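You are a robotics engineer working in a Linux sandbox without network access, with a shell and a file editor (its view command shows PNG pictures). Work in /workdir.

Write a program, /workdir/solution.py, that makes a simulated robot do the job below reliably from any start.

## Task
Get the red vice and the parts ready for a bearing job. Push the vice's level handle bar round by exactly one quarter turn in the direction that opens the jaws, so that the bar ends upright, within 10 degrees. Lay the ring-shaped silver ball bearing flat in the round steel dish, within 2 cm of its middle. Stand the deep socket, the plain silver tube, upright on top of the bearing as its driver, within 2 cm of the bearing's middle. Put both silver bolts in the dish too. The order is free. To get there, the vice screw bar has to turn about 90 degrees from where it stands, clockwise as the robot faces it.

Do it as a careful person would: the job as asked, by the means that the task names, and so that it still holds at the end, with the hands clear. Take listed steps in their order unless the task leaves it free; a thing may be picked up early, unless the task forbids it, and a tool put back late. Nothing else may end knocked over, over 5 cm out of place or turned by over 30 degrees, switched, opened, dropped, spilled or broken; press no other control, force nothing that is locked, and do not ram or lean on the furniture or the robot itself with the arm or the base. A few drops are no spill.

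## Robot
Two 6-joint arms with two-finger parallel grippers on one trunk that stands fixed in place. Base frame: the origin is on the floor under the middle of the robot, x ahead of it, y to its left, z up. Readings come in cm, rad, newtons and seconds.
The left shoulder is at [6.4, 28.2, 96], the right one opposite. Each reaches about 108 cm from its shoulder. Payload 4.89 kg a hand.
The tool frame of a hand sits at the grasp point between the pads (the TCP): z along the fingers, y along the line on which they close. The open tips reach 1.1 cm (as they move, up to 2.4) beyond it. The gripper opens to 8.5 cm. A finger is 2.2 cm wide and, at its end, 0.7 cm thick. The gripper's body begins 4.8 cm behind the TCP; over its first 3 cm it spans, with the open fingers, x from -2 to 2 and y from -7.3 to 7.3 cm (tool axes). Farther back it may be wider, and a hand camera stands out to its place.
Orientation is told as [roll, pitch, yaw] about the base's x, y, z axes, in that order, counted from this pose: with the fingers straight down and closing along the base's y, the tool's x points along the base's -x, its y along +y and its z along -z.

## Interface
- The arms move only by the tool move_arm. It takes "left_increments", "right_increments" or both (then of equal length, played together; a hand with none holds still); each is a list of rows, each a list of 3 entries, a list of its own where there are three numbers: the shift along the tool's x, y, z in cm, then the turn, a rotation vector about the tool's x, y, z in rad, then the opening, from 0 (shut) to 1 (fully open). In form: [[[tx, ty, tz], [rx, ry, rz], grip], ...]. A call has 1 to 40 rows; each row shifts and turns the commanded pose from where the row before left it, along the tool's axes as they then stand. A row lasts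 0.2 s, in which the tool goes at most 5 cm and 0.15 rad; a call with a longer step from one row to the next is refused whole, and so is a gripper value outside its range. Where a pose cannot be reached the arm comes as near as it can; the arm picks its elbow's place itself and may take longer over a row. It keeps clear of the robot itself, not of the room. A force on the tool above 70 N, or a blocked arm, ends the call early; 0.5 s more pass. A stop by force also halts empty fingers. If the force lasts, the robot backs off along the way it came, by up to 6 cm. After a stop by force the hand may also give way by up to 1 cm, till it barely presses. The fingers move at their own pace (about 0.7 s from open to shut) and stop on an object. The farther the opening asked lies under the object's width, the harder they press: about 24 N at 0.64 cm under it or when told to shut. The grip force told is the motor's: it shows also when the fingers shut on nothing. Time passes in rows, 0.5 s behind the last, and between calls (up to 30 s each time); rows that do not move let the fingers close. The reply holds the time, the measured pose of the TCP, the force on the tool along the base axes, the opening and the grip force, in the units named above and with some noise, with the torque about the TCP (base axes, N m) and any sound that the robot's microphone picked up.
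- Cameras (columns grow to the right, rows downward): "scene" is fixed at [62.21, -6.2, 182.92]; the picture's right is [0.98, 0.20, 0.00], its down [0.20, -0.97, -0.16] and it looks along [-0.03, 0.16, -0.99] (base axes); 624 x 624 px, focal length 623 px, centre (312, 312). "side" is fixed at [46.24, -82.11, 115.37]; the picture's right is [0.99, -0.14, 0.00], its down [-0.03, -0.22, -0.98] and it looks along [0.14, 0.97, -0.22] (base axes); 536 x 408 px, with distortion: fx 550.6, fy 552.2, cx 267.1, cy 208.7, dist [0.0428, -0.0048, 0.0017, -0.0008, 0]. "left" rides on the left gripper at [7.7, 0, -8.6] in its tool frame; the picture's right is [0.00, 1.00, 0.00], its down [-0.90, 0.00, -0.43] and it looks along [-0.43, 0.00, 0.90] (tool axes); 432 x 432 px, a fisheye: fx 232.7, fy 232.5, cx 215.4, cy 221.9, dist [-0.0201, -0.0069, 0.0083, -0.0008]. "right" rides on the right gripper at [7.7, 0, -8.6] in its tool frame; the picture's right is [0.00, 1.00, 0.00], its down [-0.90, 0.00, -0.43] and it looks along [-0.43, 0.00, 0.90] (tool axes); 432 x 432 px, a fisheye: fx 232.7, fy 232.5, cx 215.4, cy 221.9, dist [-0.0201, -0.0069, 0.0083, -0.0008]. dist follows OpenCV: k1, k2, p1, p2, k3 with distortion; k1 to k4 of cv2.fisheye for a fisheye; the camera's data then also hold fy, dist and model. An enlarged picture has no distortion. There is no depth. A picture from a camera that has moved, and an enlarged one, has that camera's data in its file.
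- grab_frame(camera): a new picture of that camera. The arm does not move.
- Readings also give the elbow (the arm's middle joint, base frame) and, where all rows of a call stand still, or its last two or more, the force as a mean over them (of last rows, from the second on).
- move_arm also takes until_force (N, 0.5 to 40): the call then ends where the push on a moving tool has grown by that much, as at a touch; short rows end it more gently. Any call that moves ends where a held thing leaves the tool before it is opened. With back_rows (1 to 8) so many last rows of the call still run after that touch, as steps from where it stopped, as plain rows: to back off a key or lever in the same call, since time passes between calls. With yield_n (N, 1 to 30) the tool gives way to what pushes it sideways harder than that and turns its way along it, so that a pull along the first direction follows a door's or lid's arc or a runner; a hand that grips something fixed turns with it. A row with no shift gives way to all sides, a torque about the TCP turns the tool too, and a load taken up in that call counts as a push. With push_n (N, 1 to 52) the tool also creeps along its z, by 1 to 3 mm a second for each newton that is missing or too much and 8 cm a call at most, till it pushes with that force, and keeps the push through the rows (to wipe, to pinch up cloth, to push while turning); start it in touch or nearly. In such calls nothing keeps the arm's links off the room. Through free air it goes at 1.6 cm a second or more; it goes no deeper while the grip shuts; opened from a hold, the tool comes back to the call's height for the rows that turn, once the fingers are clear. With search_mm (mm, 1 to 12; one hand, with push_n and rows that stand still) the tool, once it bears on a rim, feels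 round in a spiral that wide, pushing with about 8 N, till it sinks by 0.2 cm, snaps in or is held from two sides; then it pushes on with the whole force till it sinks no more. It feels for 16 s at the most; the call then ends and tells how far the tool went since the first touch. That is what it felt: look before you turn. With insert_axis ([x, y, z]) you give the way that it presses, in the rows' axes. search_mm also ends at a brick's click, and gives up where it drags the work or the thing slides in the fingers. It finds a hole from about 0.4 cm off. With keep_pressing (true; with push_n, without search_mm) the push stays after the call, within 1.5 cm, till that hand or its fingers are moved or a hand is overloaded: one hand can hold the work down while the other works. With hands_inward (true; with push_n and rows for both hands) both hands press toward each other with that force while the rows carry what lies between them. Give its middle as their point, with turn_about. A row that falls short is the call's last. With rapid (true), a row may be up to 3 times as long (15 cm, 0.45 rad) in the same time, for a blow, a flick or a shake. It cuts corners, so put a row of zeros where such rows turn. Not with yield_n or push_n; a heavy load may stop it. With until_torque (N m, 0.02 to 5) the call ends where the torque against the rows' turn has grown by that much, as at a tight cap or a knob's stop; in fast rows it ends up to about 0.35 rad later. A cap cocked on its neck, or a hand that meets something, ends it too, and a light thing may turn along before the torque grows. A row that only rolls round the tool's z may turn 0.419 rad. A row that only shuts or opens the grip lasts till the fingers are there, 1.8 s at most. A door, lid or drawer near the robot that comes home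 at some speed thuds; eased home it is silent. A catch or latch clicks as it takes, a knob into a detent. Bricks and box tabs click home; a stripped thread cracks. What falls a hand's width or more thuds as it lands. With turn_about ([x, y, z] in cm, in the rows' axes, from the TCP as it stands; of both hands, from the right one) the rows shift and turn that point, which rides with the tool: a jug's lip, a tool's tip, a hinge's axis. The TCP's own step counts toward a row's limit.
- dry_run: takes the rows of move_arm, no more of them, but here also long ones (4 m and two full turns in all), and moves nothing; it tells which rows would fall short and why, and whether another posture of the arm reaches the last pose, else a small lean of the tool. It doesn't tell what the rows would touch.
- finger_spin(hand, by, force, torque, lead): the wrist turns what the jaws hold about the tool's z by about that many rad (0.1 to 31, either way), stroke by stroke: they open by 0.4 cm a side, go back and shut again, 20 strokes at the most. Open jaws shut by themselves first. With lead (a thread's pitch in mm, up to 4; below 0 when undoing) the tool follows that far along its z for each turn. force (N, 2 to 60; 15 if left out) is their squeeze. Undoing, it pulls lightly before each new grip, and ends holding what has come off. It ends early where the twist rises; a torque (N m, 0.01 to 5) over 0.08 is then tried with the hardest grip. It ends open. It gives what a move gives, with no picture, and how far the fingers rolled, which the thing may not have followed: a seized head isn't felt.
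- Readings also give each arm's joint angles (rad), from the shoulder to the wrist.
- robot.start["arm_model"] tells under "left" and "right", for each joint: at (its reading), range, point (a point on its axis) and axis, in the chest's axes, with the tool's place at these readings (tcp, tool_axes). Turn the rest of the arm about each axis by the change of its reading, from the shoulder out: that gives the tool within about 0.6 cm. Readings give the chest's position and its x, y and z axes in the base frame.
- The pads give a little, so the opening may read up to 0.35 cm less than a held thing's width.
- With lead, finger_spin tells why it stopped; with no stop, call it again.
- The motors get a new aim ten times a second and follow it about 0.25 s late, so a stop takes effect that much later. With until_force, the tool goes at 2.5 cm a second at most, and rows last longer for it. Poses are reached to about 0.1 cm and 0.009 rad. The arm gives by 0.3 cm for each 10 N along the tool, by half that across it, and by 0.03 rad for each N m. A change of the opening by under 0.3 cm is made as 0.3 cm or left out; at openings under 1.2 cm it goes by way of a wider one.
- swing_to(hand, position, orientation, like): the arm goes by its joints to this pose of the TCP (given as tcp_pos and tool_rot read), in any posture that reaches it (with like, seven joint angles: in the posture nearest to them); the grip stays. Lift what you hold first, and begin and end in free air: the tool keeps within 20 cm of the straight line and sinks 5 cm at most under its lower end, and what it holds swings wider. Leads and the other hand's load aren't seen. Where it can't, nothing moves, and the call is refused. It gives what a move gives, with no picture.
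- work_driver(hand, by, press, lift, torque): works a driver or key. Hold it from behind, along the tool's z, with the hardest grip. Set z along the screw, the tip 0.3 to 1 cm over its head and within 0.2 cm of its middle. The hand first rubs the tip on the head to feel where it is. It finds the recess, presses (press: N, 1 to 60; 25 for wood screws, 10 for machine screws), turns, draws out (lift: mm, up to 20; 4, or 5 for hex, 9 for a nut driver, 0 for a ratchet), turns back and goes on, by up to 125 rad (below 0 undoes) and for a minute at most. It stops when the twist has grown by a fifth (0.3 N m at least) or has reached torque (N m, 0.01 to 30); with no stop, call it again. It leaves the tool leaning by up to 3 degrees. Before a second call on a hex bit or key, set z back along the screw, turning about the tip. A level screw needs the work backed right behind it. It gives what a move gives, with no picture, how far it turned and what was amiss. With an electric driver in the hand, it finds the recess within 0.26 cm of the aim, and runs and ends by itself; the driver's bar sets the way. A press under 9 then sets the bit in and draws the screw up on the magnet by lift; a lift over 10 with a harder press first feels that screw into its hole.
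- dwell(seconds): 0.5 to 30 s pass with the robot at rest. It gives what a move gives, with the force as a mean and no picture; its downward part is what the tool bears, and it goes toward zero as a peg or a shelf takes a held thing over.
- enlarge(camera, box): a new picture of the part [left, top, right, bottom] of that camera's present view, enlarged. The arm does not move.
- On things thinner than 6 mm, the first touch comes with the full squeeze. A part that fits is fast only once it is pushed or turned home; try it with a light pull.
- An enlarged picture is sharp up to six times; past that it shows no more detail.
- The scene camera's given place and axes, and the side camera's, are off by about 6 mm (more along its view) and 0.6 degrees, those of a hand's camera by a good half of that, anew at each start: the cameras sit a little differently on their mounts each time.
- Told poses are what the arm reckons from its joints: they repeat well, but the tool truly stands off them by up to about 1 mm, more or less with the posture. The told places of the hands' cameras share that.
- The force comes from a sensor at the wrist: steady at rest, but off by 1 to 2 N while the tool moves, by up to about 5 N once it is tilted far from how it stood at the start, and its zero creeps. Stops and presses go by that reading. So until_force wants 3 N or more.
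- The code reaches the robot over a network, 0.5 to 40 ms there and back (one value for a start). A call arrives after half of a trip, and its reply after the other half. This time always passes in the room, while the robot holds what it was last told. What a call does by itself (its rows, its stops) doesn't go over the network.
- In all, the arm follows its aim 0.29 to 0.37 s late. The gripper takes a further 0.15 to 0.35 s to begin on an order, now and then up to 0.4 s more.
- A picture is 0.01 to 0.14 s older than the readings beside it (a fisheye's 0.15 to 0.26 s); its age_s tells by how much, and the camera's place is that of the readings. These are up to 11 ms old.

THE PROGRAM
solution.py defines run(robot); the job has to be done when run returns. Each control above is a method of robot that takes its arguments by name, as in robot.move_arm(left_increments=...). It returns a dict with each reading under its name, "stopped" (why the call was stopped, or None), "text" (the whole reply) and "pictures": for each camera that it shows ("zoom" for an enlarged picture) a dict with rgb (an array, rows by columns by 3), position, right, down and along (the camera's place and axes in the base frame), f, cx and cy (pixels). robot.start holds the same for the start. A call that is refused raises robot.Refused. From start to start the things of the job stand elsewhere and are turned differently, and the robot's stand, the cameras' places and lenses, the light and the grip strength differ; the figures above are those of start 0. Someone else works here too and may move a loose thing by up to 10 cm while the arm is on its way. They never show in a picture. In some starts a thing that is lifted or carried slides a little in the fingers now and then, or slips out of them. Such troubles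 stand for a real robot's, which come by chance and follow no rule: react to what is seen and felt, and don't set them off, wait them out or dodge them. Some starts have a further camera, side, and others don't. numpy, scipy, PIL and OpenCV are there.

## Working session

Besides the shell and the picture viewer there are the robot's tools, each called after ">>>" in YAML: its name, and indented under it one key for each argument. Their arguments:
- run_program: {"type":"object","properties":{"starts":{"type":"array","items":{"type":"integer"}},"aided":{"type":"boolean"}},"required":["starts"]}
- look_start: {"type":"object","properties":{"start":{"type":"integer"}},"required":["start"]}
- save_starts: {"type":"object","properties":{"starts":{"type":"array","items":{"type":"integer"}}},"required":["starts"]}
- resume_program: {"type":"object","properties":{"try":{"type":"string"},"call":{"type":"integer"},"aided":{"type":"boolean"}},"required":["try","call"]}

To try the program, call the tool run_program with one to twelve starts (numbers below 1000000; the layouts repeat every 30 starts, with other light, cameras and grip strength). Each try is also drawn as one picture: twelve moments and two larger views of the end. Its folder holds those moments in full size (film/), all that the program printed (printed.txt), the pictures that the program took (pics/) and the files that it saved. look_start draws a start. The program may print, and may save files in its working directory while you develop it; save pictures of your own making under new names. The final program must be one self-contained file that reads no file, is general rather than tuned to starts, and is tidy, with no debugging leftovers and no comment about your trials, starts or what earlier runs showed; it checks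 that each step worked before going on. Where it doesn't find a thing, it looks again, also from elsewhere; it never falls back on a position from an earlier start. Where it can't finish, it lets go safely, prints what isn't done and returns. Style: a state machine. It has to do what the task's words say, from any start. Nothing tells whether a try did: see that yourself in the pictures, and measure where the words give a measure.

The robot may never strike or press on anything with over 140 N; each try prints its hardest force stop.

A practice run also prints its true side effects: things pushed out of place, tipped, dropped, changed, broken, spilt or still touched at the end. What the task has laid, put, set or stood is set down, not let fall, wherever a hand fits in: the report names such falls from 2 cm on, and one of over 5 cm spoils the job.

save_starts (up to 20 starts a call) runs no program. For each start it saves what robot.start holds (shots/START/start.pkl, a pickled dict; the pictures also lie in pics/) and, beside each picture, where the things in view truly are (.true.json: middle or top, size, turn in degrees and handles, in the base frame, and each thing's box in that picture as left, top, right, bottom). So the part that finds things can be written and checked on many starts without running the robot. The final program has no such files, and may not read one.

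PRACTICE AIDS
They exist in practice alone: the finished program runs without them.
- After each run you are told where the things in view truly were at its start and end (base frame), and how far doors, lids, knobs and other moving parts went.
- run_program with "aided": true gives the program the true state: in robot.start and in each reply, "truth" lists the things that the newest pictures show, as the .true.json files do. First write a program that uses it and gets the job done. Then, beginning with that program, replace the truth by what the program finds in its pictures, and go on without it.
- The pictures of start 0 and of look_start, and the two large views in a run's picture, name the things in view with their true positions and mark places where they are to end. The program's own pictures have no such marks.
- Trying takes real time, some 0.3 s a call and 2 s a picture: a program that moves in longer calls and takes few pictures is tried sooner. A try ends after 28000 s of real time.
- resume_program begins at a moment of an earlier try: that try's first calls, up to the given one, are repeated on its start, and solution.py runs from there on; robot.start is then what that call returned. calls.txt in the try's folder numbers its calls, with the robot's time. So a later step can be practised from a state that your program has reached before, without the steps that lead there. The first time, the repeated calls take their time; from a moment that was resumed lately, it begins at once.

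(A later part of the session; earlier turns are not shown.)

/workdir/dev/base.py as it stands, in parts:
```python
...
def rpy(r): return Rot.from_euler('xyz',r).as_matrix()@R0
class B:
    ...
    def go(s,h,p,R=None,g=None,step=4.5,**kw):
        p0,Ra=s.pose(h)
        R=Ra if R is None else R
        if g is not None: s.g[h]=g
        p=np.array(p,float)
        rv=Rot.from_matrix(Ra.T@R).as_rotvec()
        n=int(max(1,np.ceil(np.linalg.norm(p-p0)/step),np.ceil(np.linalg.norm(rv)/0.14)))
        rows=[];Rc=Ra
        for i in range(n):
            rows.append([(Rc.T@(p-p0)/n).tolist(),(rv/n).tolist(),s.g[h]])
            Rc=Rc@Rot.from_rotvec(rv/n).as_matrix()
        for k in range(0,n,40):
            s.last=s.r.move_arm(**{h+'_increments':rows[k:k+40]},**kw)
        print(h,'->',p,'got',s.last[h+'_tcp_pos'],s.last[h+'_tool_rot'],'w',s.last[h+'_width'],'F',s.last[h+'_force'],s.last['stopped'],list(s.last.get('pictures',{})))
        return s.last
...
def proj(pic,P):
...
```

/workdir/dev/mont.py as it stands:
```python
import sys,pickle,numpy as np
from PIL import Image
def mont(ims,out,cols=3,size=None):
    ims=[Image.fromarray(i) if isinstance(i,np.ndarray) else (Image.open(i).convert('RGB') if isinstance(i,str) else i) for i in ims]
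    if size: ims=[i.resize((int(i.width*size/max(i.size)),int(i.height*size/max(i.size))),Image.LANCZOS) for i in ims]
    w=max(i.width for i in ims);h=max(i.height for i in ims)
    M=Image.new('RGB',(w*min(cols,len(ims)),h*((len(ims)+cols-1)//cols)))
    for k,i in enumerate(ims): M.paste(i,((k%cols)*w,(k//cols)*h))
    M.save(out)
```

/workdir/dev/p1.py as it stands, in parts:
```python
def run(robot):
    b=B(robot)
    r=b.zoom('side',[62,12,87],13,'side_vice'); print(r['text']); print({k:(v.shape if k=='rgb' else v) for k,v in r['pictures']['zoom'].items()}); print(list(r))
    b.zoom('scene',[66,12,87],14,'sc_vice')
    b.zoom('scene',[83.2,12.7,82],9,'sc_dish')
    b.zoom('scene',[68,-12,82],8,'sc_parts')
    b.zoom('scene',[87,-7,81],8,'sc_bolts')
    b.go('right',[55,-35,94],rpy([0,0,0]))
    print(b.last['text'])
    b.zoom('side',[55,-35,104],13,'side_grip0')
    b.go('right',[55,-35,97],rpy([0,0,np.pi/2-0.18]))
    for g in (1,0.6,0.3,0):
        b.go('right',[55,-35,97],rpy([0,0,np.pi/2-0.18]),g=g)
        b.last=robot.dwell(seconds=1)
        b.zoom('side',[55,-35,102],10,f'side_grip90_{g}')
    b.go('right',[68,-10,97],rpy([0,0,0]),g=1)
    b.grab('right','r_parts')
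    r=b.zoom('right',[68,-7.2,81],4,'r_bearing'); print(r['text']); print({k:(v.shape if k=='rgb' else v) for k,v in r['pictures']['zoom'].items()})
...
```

View /workdir/dev/a.png

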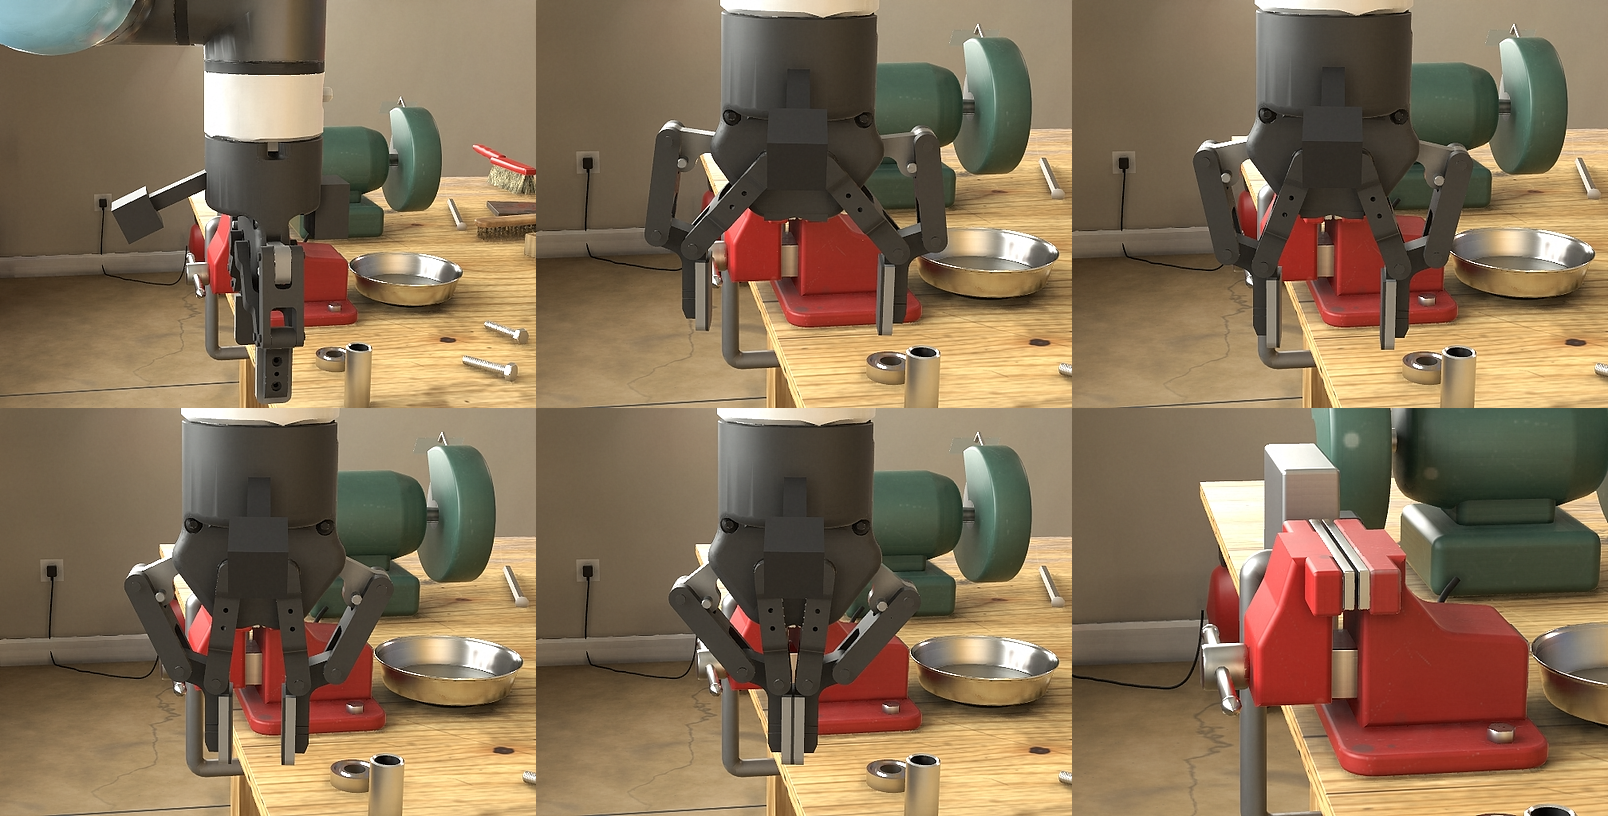

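View /workdir/dev/b.png

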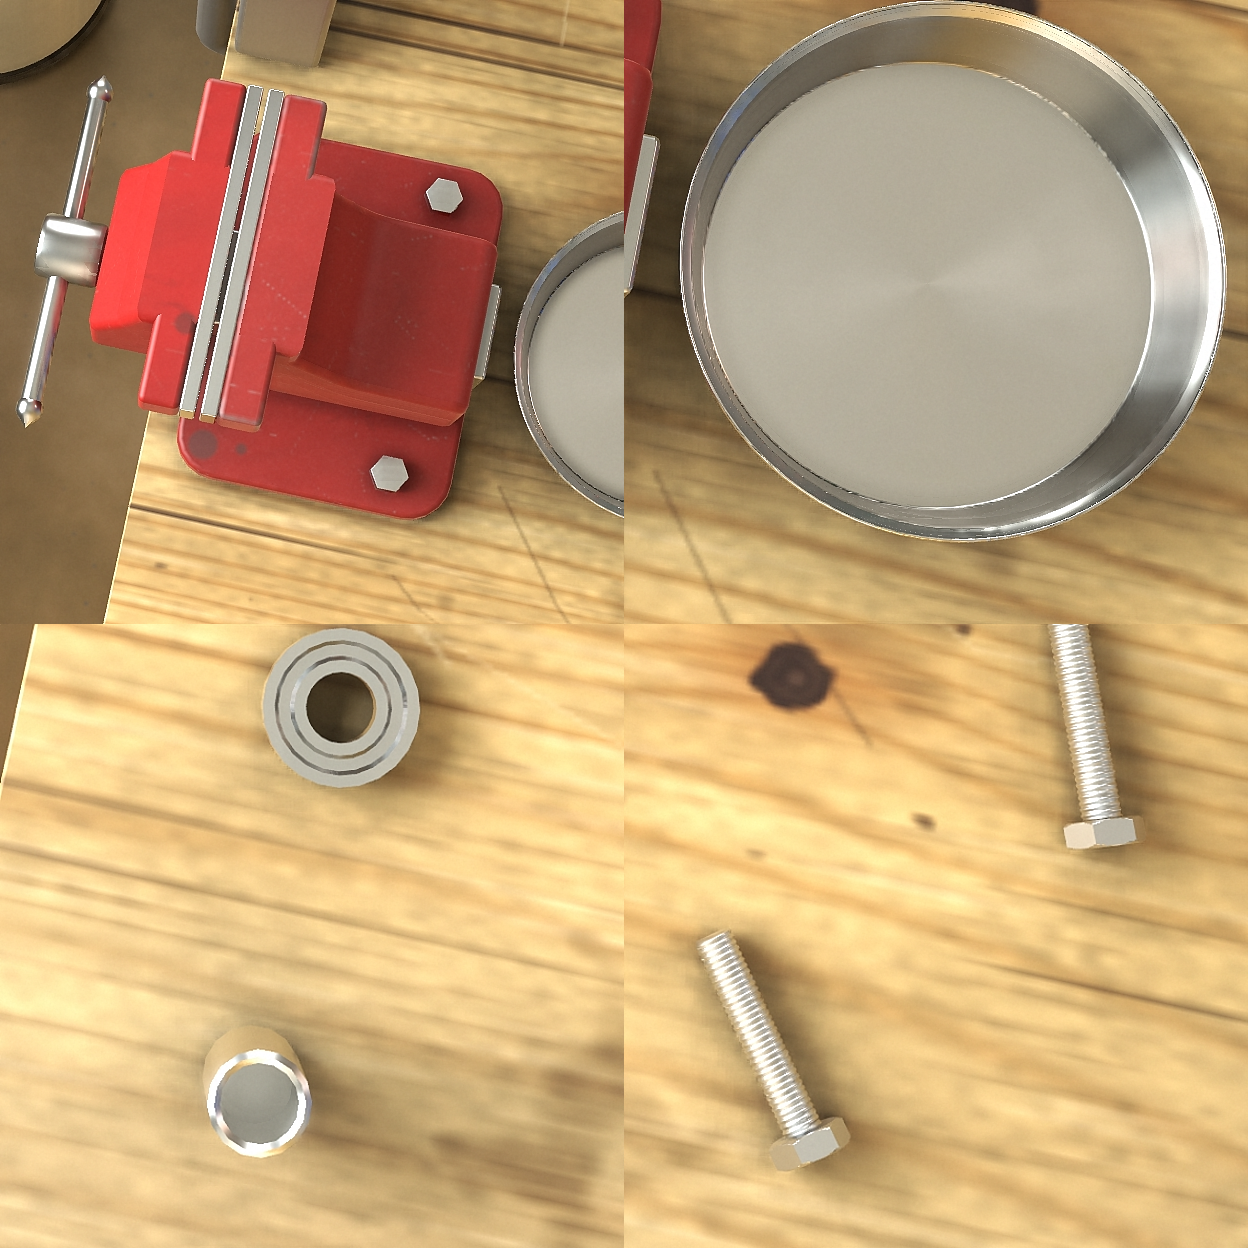

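View /workdir/dev/c.png

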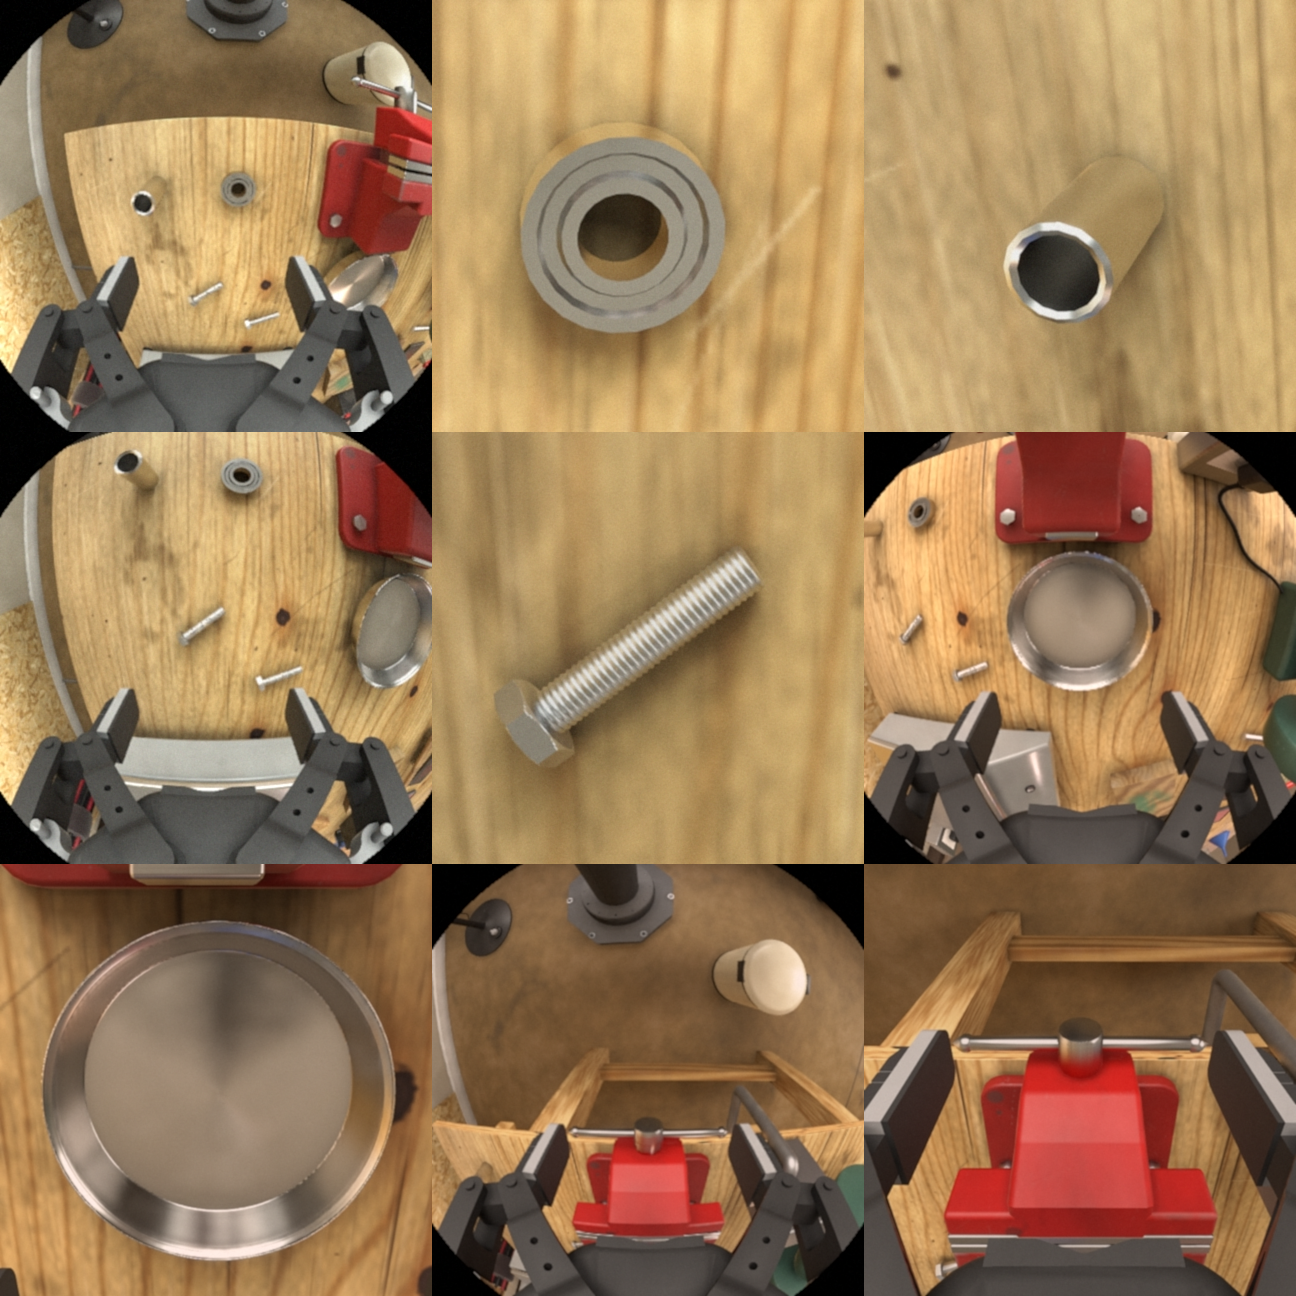

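```bash
cd /workdir; cat > dev/meas.py <<'E'
import sys; sys.path.insert(0,'dev')
from base import *
from mont import *
def rect(pic,o,ex,ey,xr,yr,s=24,grid=1):
    xs=np.arange(xr[0],xr[1],1/s); ys=np.arange(yr[0],yr[1],1/s)
    X,Y=np.meshgrid(xs,ys); P=np.array(o)+X[...,None]*np.array(ex)+Y[...,None]*np.array(ey)
    uv=proj(pic,P).astype(np.float32); im=cv2.remap(pic['rgb'],uv[...,0],uv[...,1],cv2.INTER_LINEAR)
    im=(255*(im/255.)**0.7).astype(np.uint8)
    if grid:
      for x in range(int(xr[0]),int(xr[1])+1,grid):
        for y in range(int(yr[0]),int(yr[1])+1,grid):
            cv2.circle(im,(int((x-xr[0])*s),int((y-yr[0])*s)),2 if (x%5==0 and y%5==0) else 1,(0,255,255) if x and y else (255,0,255),-1)
      for x in range(int(xr[0]),int(xr[1])+1):
        if x%5==0: cv2.putText(im,str(x),(int((x-xr[0])*s),12),0,0.45,(255,255,0),1)
      for y in range(int(yr[0]),int(yr[1])+1):
        if y%5==0: cv2.putText(im,str(y),(2,int((y-yr[0])*s)),0,0.45,(255,255,0),1)
    return im
if __name__=='__main__':
    L=dict(pickle.load(open('runs/003_start0/log.pkl','rb')))
    g=lambda n:list(L[n]['pictures'].values())[0]
    ims=[]
    R=rpy([0,0,1.391]); o=np.array([55,-35,97.])
    for n in ['side_grip90_1','side_grip90_0.3','side_grip90_0']:
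        ims.append(rect(g(n),o+R[:,0]*1.1,-R[:,1],R[:,2],(-9,9),(-15,4)))
    R=rpy([0,0,0])
    ims.append(rect(g('side_grip0'),[55,-35,94],R[:,0],R[:,2],(-7,11),(-16,3)))
    ims.append(rect(g('side_vice'),[0,12-3,0],[1,0,0],[0,0,-1],(52,78),(-97,-78),s=16))
    ims.append(rect(g('sc_vice'),[0,0,84.6],[1,0,0],[0,-1,0],(51,78),(-22,-2),s=16))
    mont(ims,'dev/a.png',3)
E
python3 dev/meas.py
```

```text
(no output)
```

View /workdir/dev/a.png

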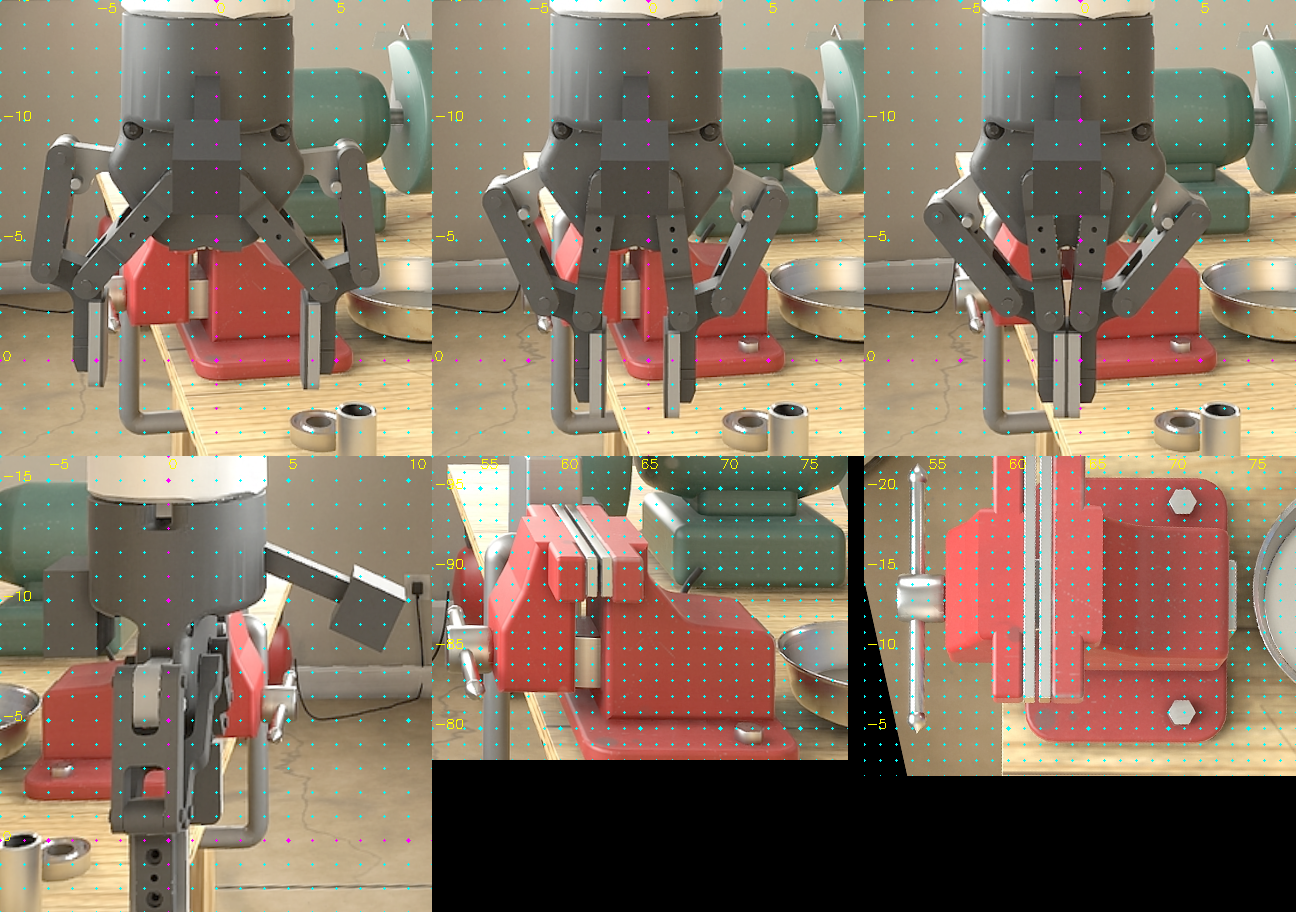

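```bash
cd /workdir; cat > dev/t1.py <<'E'
import sys; sys.path.insert(0,'dev')
from base import *
def ik(side,p,R,d4=13.3,d5=10.,d6=24.2,L1=42.5,L2=39.2):
    b=np.array([6,42*side,96.]); z=R[:,2]; W2=p-d6*z; d=W2-b; rho=np.hypot(*d[:2])
    phi=np.arctan2(d[1],d[0])+side*np.arcsin(d4/rho); u=np.array([np.cos(phi),np.sin(phi),0]); n=np.array([-u[1],u[0],0])
    a5=np.cross(z,n); a5/=np.linalg.norm(a5); W1=W2-d5*a5; r=(W1-b)@u; h=W1[2]-b[2]
    c=(r*r+h*h-L1**2-L2**2)/(2*L1*L2); q4=np.arccos(c); q2=np.arctan2(r,h)-np.arctan2(L2*np.sin(q4),L1+L2*np.cos(q4))
    return np.round([-side*phi,q2,0,q4,q2+q4+np.arctan2(a5[2],a5@u)],3), b+L1*(np.sin(q2)*u+[0,0,np.cos(q2)])
for s in range(0,20,3):
    st=pickle.load(open(f'shots/{s}/start.pkl','rb'))
    for h,sd in(('left',1),('right',-1)):
        q,e=ik(sd,np.array(st[h+'_tcp_pos']),rpy(st[h+'_tool_rot']))
        print(s,h,np.round(q-st[h+'_joint angles'][:5],3),np.round(e-st[h+'_elbow'],2))
st=pickle.load(open('shots/12/start.pkl','rb')); p=st['pictures']['scene']
def hit(p,u,v,z):
    d=p['along']+p['right']*(u-p['cx'])/p['f']+p['down']*(v-p['cy'])/p['f']; return p['position']+d*(z-p['position'][2])/d[2]
print(hit(p,478,170,0),[hit(p,585,10,z) for z in (80,100,120)])
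E
python3 dev/t1.py
python3 -c "
import sys; sys.path.insert(0,'dev')
from mont import *
mont([f'shots/{s}/pics/000_side.png' for s in (1,5,6,11,15,19)],'dev/a.png',3)"
```

```text
0 left [ 0.003  0.002  0.    -0.003  0.   ] [ 0.06  0.74 -0.03]
0 right [0.001 0.001 0.    0.001 0.   ] [ 0.08 -0.73 -0.06]
3 left [0.002 0.    0.    0.    0.   ] [ 0.14  0.72 -0.01]
3 right [0.001 0.    0.    0.    0.001] [ 0.08 -0.67 -0.03]
6 left [ 0.002  0.002  0.    -0.001  0.   ] [0.08 0.72 0.  ]
6 right [ 0.001 -0.001  0.    -0.001  0.   ] [ 0.13 -0.73 -0.05]
9 left [ 0.002  0.     0.    -0.002 -0.001] [0.07 0.69 0.05]
9 right [0.002 0.    0.    0.    0.   ] [ 0.12 -0.73 -0.02]
12 left [ 0.004  0.001  0.    -0.001  0.   ] [0.   0.72 0.02]
12 right [ 0.001  0.     0.    -0.001  0.   ] [ 0.04 -0.68  0.05]
15 left [0.002 0.    0.    0.    0.002] [-0.07  0.72  0.02]
15 right [ 0.002  0.     0.    -0.001  0.002] [ 0.24 -0.68  0.04]
18 left [0.002 0.001 0.    0.    0.001] [ 0.01  0.7  -0.04]
18 right [0.001 0.001 0.    0.001 0.002] [ 0.14 -0.69  0.01]
[ -0.93798544 -64.64918624   0.        ] [array([ -1.02846032, -70.27416054,  80.        ]), array([ 10.93790329, -55.72225299, 100.        ]), array([ 22.90426691, -41.17034544, 120.        ])]
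```

View /workdir/dev/a.png

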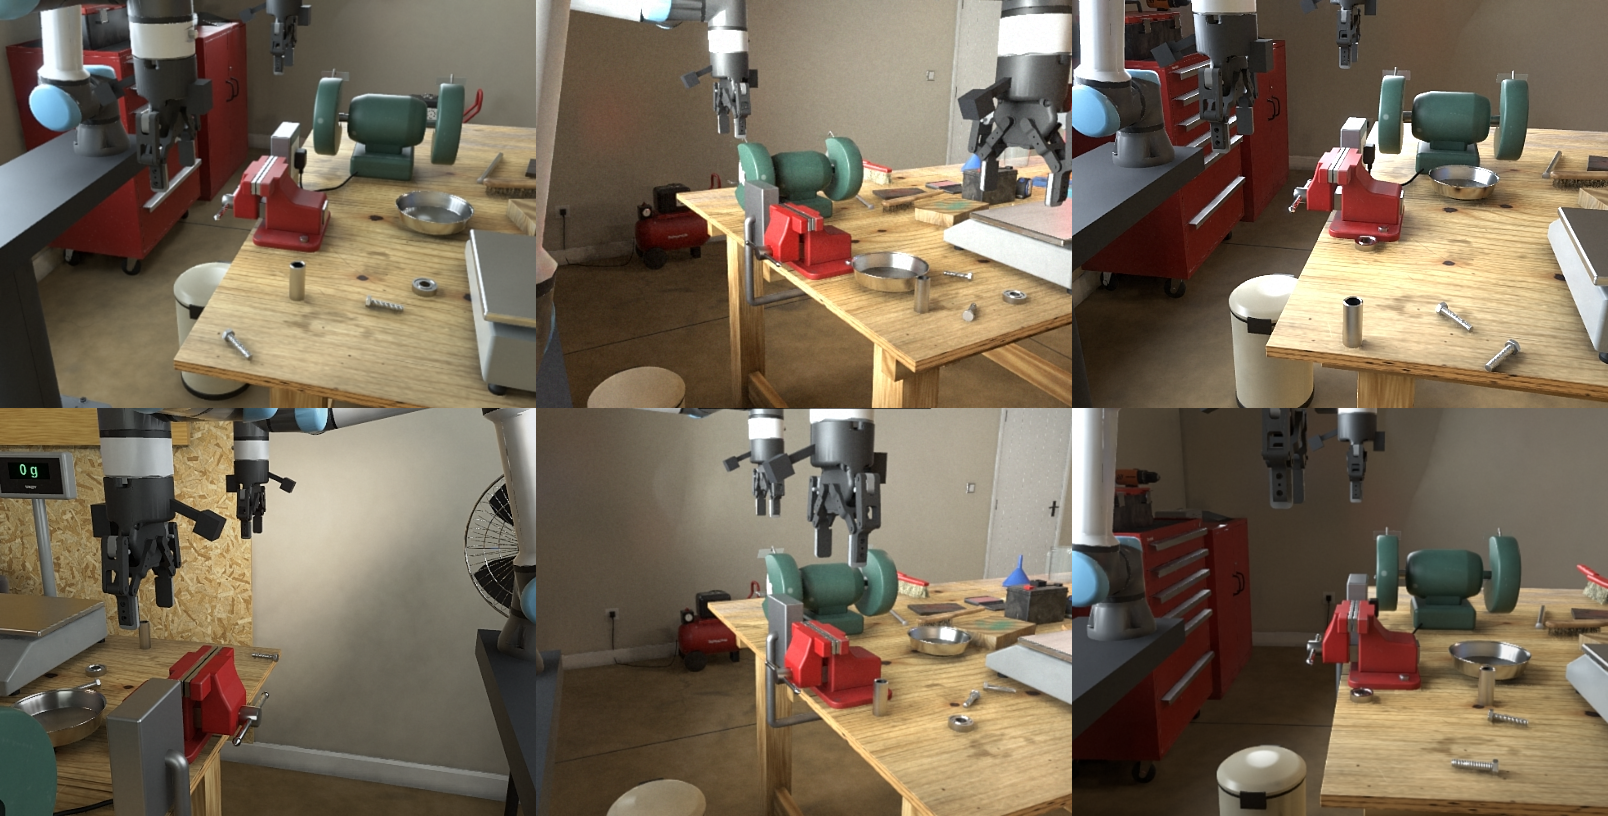

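```bash
cd /workdir; cat > dev/core.py <<'E'
import numpy as np, cv2, pickle, time
from scipy.spatial.transform import Rotation
DOWN=np.diag([-1.,1,-1])
def axes_of(pose):
    return Rotation.from_euler('xyz',np.asarray(pose,float)[...,3:]).as_matrix()@DOWN
class View:
    def __init__(s,pic,fix=np.zeros(6)):
        s.pic=pic; s.rgb=pic['rgb']
        told=np.array([pic['right'],pic['down'],pic['along']],float)
        s.position=pic['position']+fix[:3]@told
        s.axes=Rotation.from_rotvec(fix[3:]).as_matrix().T@told
    def pixels(s,P):
        pic=s.pic; d=(np.asarray(P,float)-s.position)@s.axes.T; x,y,z=d[...,0],d[...,1],d[...,2]
        if pic.get('model')=='fisheye':
            r=np.hypot(x,y)+1e-12; t=np.arctan2(r,z); k=pic['dist']; td=t*(1+k[0]*t**2+k[1]*t**4+k[2]*t**6+k[3]*t**8)
            x,y=td*x/r,td*y/r
        else:
            x,y=x/z,y/z
            if pic.get('model')=='radial':
                k1,k2,p1,p2,k3=pic['dist']; r2=x*x+y*y; a=1+k1*r2+k2*r2**2+k3*r2**3
                x,y=x*a+2*p1*x*y+p2*(r2+2*x*x),y*a+p1*(r2+2*y*y)+2*p2*x*y
        return np.stack([pic['f']*x+pic['cx'],pic.get('fy',pic['f'])*y+pic['cy']],-1)
class Rig:
    def __init__(s,robot):
        s.r=robot; s.last=robot.start; s.g={'left':1.,'right':1.}; s.log=[]
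    def pose(s,h):
        p=np.array(s.last[h+'_tcp_pos']+s.last[h+'_tool_rot'])
        q=s.last[h+'_joint angles']; sd=1 if h=='left' else -1
        y=sd*(q[6]-q[0]); p[5]+=2*np.pi*np.round((y-p[5])/(2*np.pi)); return p
    def go(s,h,*goals,g=None,step=4.5,rest=2,say=False,**kw):
        if g is not None: s.g[h]=g
        P=[s.pose(h)]
        for goal in goals:
            goal=np.array(goal,float); d=goal-P[-1]
            n=int(max(1,np.ceil(np.linalg.norm(d[:3])/step),np.ceil(np.abs(d[3:]).sum()/0.14)))
            P+=list(np.linspace(P[-1],goal,n+1)[1:])
        P+=[P[-1]]*rest
        P=np.array(P); R=axes_of(P)
        rows=[[(R[i].T@(P[i+1,:3]-P[i,:3])).tolist(),Rotation.from_matrix(R[i].T@R[i+1]).as_rotvec().tolist(),s.g[h]] for i in range(len(P)-1)]
        for k in range(0,len(rows),40):
            s.last=s.r.move_arm(**{h+'_increments':rows[k:k+40]},**kw)
            if s.last['stopped']: break
        err=np.abs(s.pose(h)-P[-1])
        if say or s.last['stopped'] or err[:3].max()>0.3:
            print(h,np.round(P[-1],2).tolist(),'got',s.last[h+'_tcp_pos'],s.last[h+'_tool_rot'],'w',s.last[h+'_width'],'F',s.last[h+'_force'],s.last['stopped'])
        return s.last
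    def keep(s,name,r):
        pic=list(r['pictures'].values())[0]
        s.log.append(dict(name=name,pic=pic,truth=r.get('truth'),read={k:v for k,v in s.last.items() if k not in('pictures','truth','text','arm_model')})); return pic
    def save(s): pickle.dump(s.log,open('log.pkl','wb'))
    def grab(s,cam,name): return s.keep(name,s.r.grab_frame(camera=cam))
    def now(s,cam):
        pic=dict(s.r.start['pictures'][cam])
        if cam in('left','right'):
            p0=np.array(s.r.start[cam+'_tcp_pos']+s.r.start[cam+'_tool_rot']); p1=s.pose(cam); T=axes_of(p1)@axes_of(p0).T
            pic['position']=p1[:3]+T@(pic['position']-p0[:3])
            for k in('right','down','along'): pic[k]=T@pic[k]
        return View(pic)
    def zoom(s,cam,P,rad,name):
        v=s.now(cam); a=np.linspace(0,2*np.pi,16); uv=v.pixels(np.array(P)+rad*np.c_[np.cos(a),np.sin(a),0*a])
        H,W=v.rgb.shape[:2]; lo=np.clip(uv.min(0),0,[W,H]); hi=np.clip(uv.max(0),0,[W,H])
        if min(hi-lo)<8: return None
        return s.keep(name,s.r.enlarge(camera=cam,box=[int(lo[0]),int(lo[1]),int(hi[0]),int(hi[1])]))
E
cat > dev/p2.py <<'E'
def run(robot):
    t0=time.time()
    b=Rig(robot); rng=np.random.default_rng(int(robot.start['left_tcp_pos'][0]*100))
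    for c,p in robot.start['pictures'].items(): b.log.append(dict(name='start_'+c,pic=p,truth=robot.start['truth'],read=None))
    T=robot.start['truth']
    park={'left':[50,42,114,0,0,0],'right':[50,-42,114,0,0,0]}
    for h in park:
        p=b.pose(h); p[2]=114; b.go(h,p,park[h])
    b.grab('scene','scene')
    for k,(x,y) in enumerate([(70,-20),(70,4),(70,28),(94,-20),(94,4),(94,28)]): b.zoom('scene',[x,y,81],15,f'tile{k}')
    vy=[t for t in T if t['name']=='vice screw bar'][0]['centre'][1]
    for h,sd in(('right',-1),('left',1)):
        for k,p in enumerate([[68,sd*14,112,0,0,0],[74,sd*10,110,0,-0.3,-sd*1.3],[70,sd*12,110,0,0,sd*1.5]]):
            b.go(h,p); b.grab(h,f'cal_{h}{k}')
        for t in T:
            n=t['name']; c=np.array(t['centre'])
            if n in('bolt','deep socket','ball bearing race','steel parts dish') and (h=='left')==(n=='steel parts dish'):
                d=c[:2]-[6,42*sd]; r=np.linalg.norm(d); az=np.arctan2(d[1],d[0])
                lean=max(0,(r-87)/22); yaw=az if lean else az+rng.uniform(-1.5,1.5)
                z=93 if n in('bolt','ball bearing race') else 97
                if c[0]<76 and c[1]>vy-15: z=98
                hi=np.array([c[0]-4*np.cos(az),c[1]-4*np.sin(az),104,0,-lean,yaw])
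                b.go(h,hi,[c[0],c[1],z,0,-lean,yaw])
                b.zoom(h,c+[0,0,1],10 if 'dish' in n else 6,f'{h}_{n}_{c[0]}_{c[1]}')
                b.go(h,hi)
        if h=='right':
            b.go(h,[42,vy,106,0,-0.45,0],[42,vy,98,0,-0.45,0]); b.zoom(h,[55,vy,85],11,'right_bar'); b.go(h,[42,vy,110,0,-0.45,0])
        b.go(h,park[h])
    b.save(); print('real',time.time()-t0)
E
cat dev/core.py dev/p2.py > solution.py
```

```text
(no output)
```

>>> run_program:
  starts: [2,5]
  aided: true

```text
start 2: the program ran to its end; ended at 69 s after 41 calls; force stops 0; side effects: none; picture: runs/004_start2/film.png
truly, at the start (base frame, cm): vice screw bar middle [55.0, 12.0, 84.6], turned to 0.0 degrees (shut 0.0, open 200.0); ball bearing race middle [83.1, 4.5, 80.6], turned 122.0 degrees; steel parts dish middle [90.8, 24.6, 82.1], turned -41.0 degrees; deep socket middle [63.1, -8.2, 83.0], turned -48.0 degrees; bolt middle [85.7, -20.1, 80.9], turned -172.0 degrees; bolt middle [91.4, -26.0, 80.9], turned 47.0 degrees; bench grinder plug middle [64.9, 29.5, 88.5], turned 90.0 degrees; vice jaw middle [62.5, 12.0, 87.0], slid to 0.0 (shut 0.0, open 8.0); bench grinder cord middle [71.3, 33.9, 81.2]; bench grinder wheels middle [83.0, 50.0, 92.5], turned to 0.0 degrees (shut 0.0, open 180.0)
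truly, at the end (base frame, cm): vice screw bar middle [55.0, 12.0, 84.6], turned to 0.0 degrees (shut 0.0, open 200.0); ball bearing race middle [83.1, 4.5, 80.6], turned 122.0 degrees; steel parts dish middle [90.8, 24.6, 82.1], turned -41.0 degrees; deep socket middle [63.1, -8.2, 83.0], turned -48.0 degrees; bolt middle [85.7, -20.1, 80.9], turned -172.0 degrees; bolt middle [91.4, -26.0, 80.9], turned 47.0 degrees; bench grinder plug middle [64.9, 29.5, 88.5], turned 90.0 degrees; bench grinder cord middle [71.3, 33.9, 81.2]; bench grinder wheels middle [83.0, 50.0, 92.5], turned to 0.0 degrees (shut 0.0, open 180.0); vice jaw middle [62.5, 12.0, 87.0], slid to 0.0 (shut 0.0, open 8.0)
truly, parts that move: vice screw bar turns from 0 (shut) to 200 (open) degrees: 0 at the start, 0 to 0 on the way, 0 at the end; vice jaw slides from 0 (shut) to 80 (open) mm: 0 at the start, 0 to 0 on the way, 0 at the end; bench grinder wheels turns from 0 (shut) to 180 (open) degrees: 0 at the start, 0 to 0 on the way, 0 at the end; shop scale tare button slides from 0 (shut) to 2 (open) mm: -0 at the start, -0 to -0 on the way, -0 at the end
real 56.95773506164551

start 5: the program ran to its end; ended at 67 s after 41 calls; force stops 0; side effects: none; picture: runs/004_start5/film.png
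truly, at the start (base frame, cm): vice screw bar middle [55.0, 12.0, 84.6], turned to 0.0 degrees (shut 0.0, open 200.0); ball bearing race middle [89.6, -21.2, 80.6], turned 147.0 degrees; steel parts dish middle [74.2, -4.6, 82.1], turned 99.0 degrees; deep socket middle [71.9, -16.7, 83.0], turned 71.0 degrees; bolt middle [78.3, -21.9, 80.9], turned 33.0 degrees; bolt middle [88.5, -8.5, 80.9], turned 115.0 degrees; vice jaw middle [62.5, 12.0, 87.0], slid to 0.0 (shut 0.0, open 8.0); bench grinder plug middle [64.9, 29.5, 88.5], turned 90.0 degrees; bench grinder cord middle [71.3, 33.9, 81.2]
truly, at the end (base frame, cm): vice screw bar middle [55.0, 12.0, 84.6], turned to 0.0 degrees (shut 0.0, open 200.0); ball bearing race middle [89.6, -21.2, 80.6], turned 147.0 degrees; steel parts dish middle [74.2, -4.6, 82.1], turned 99.0 degrees; deep socket middle [71.9, -16.7, 83.0], turned 71.0 degrees; bolt middle [78.3, -21.9, 80.9], turned 33.0 degrees; bolt middle [88.5, -8.5, 80.9], turned 115.0 degrees; bench grinder plug middle [64.9, 29.5, 88.5], turned 90.0 degrees; bench grinder cord middle [71.3, 33.9, 81.2]; bench grinder wheels middle [83.0, 50.0, 92.5], turned to 0.0 degrees (shut 0.0, open 180.0); vice jaw middle [62.5, 12.0, 87.0], slid to 0.0 (shut 0.0, open 8.0)
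truly, parts that move: vice screw bar turns from 0 (shut) to 200 (open) degrees: 0 at the start, 0 to 0 on the way, 0 at the end; vice jaw slides from 0 (shut) to 80 (open) mm: 0 at the start, 0 to 0 on the way, 0 at the end; bench grinder wheels turns from 0 (shut) to 180 (open) degrees: 0 at the start, 0 to 0 on the way, 0 at the end; shop scale tare button slides from 0 (shut) to 2 (open) mm: -0 at the start, -0 to -0 on the way, -0 at the end
real 55.15902233123779
```

```bash
cd /workdir; ls runs; df -h . | tail -1; du -sh runs/*
```

```text
002_start0
003_start0
004_start2
004_start5
/dev/vda        252G  1.6G   80G   2% /
13M	runs/002_start0
29M	runs/003_start0
30M	runs/004_start2
29M	runs/004_start5
```

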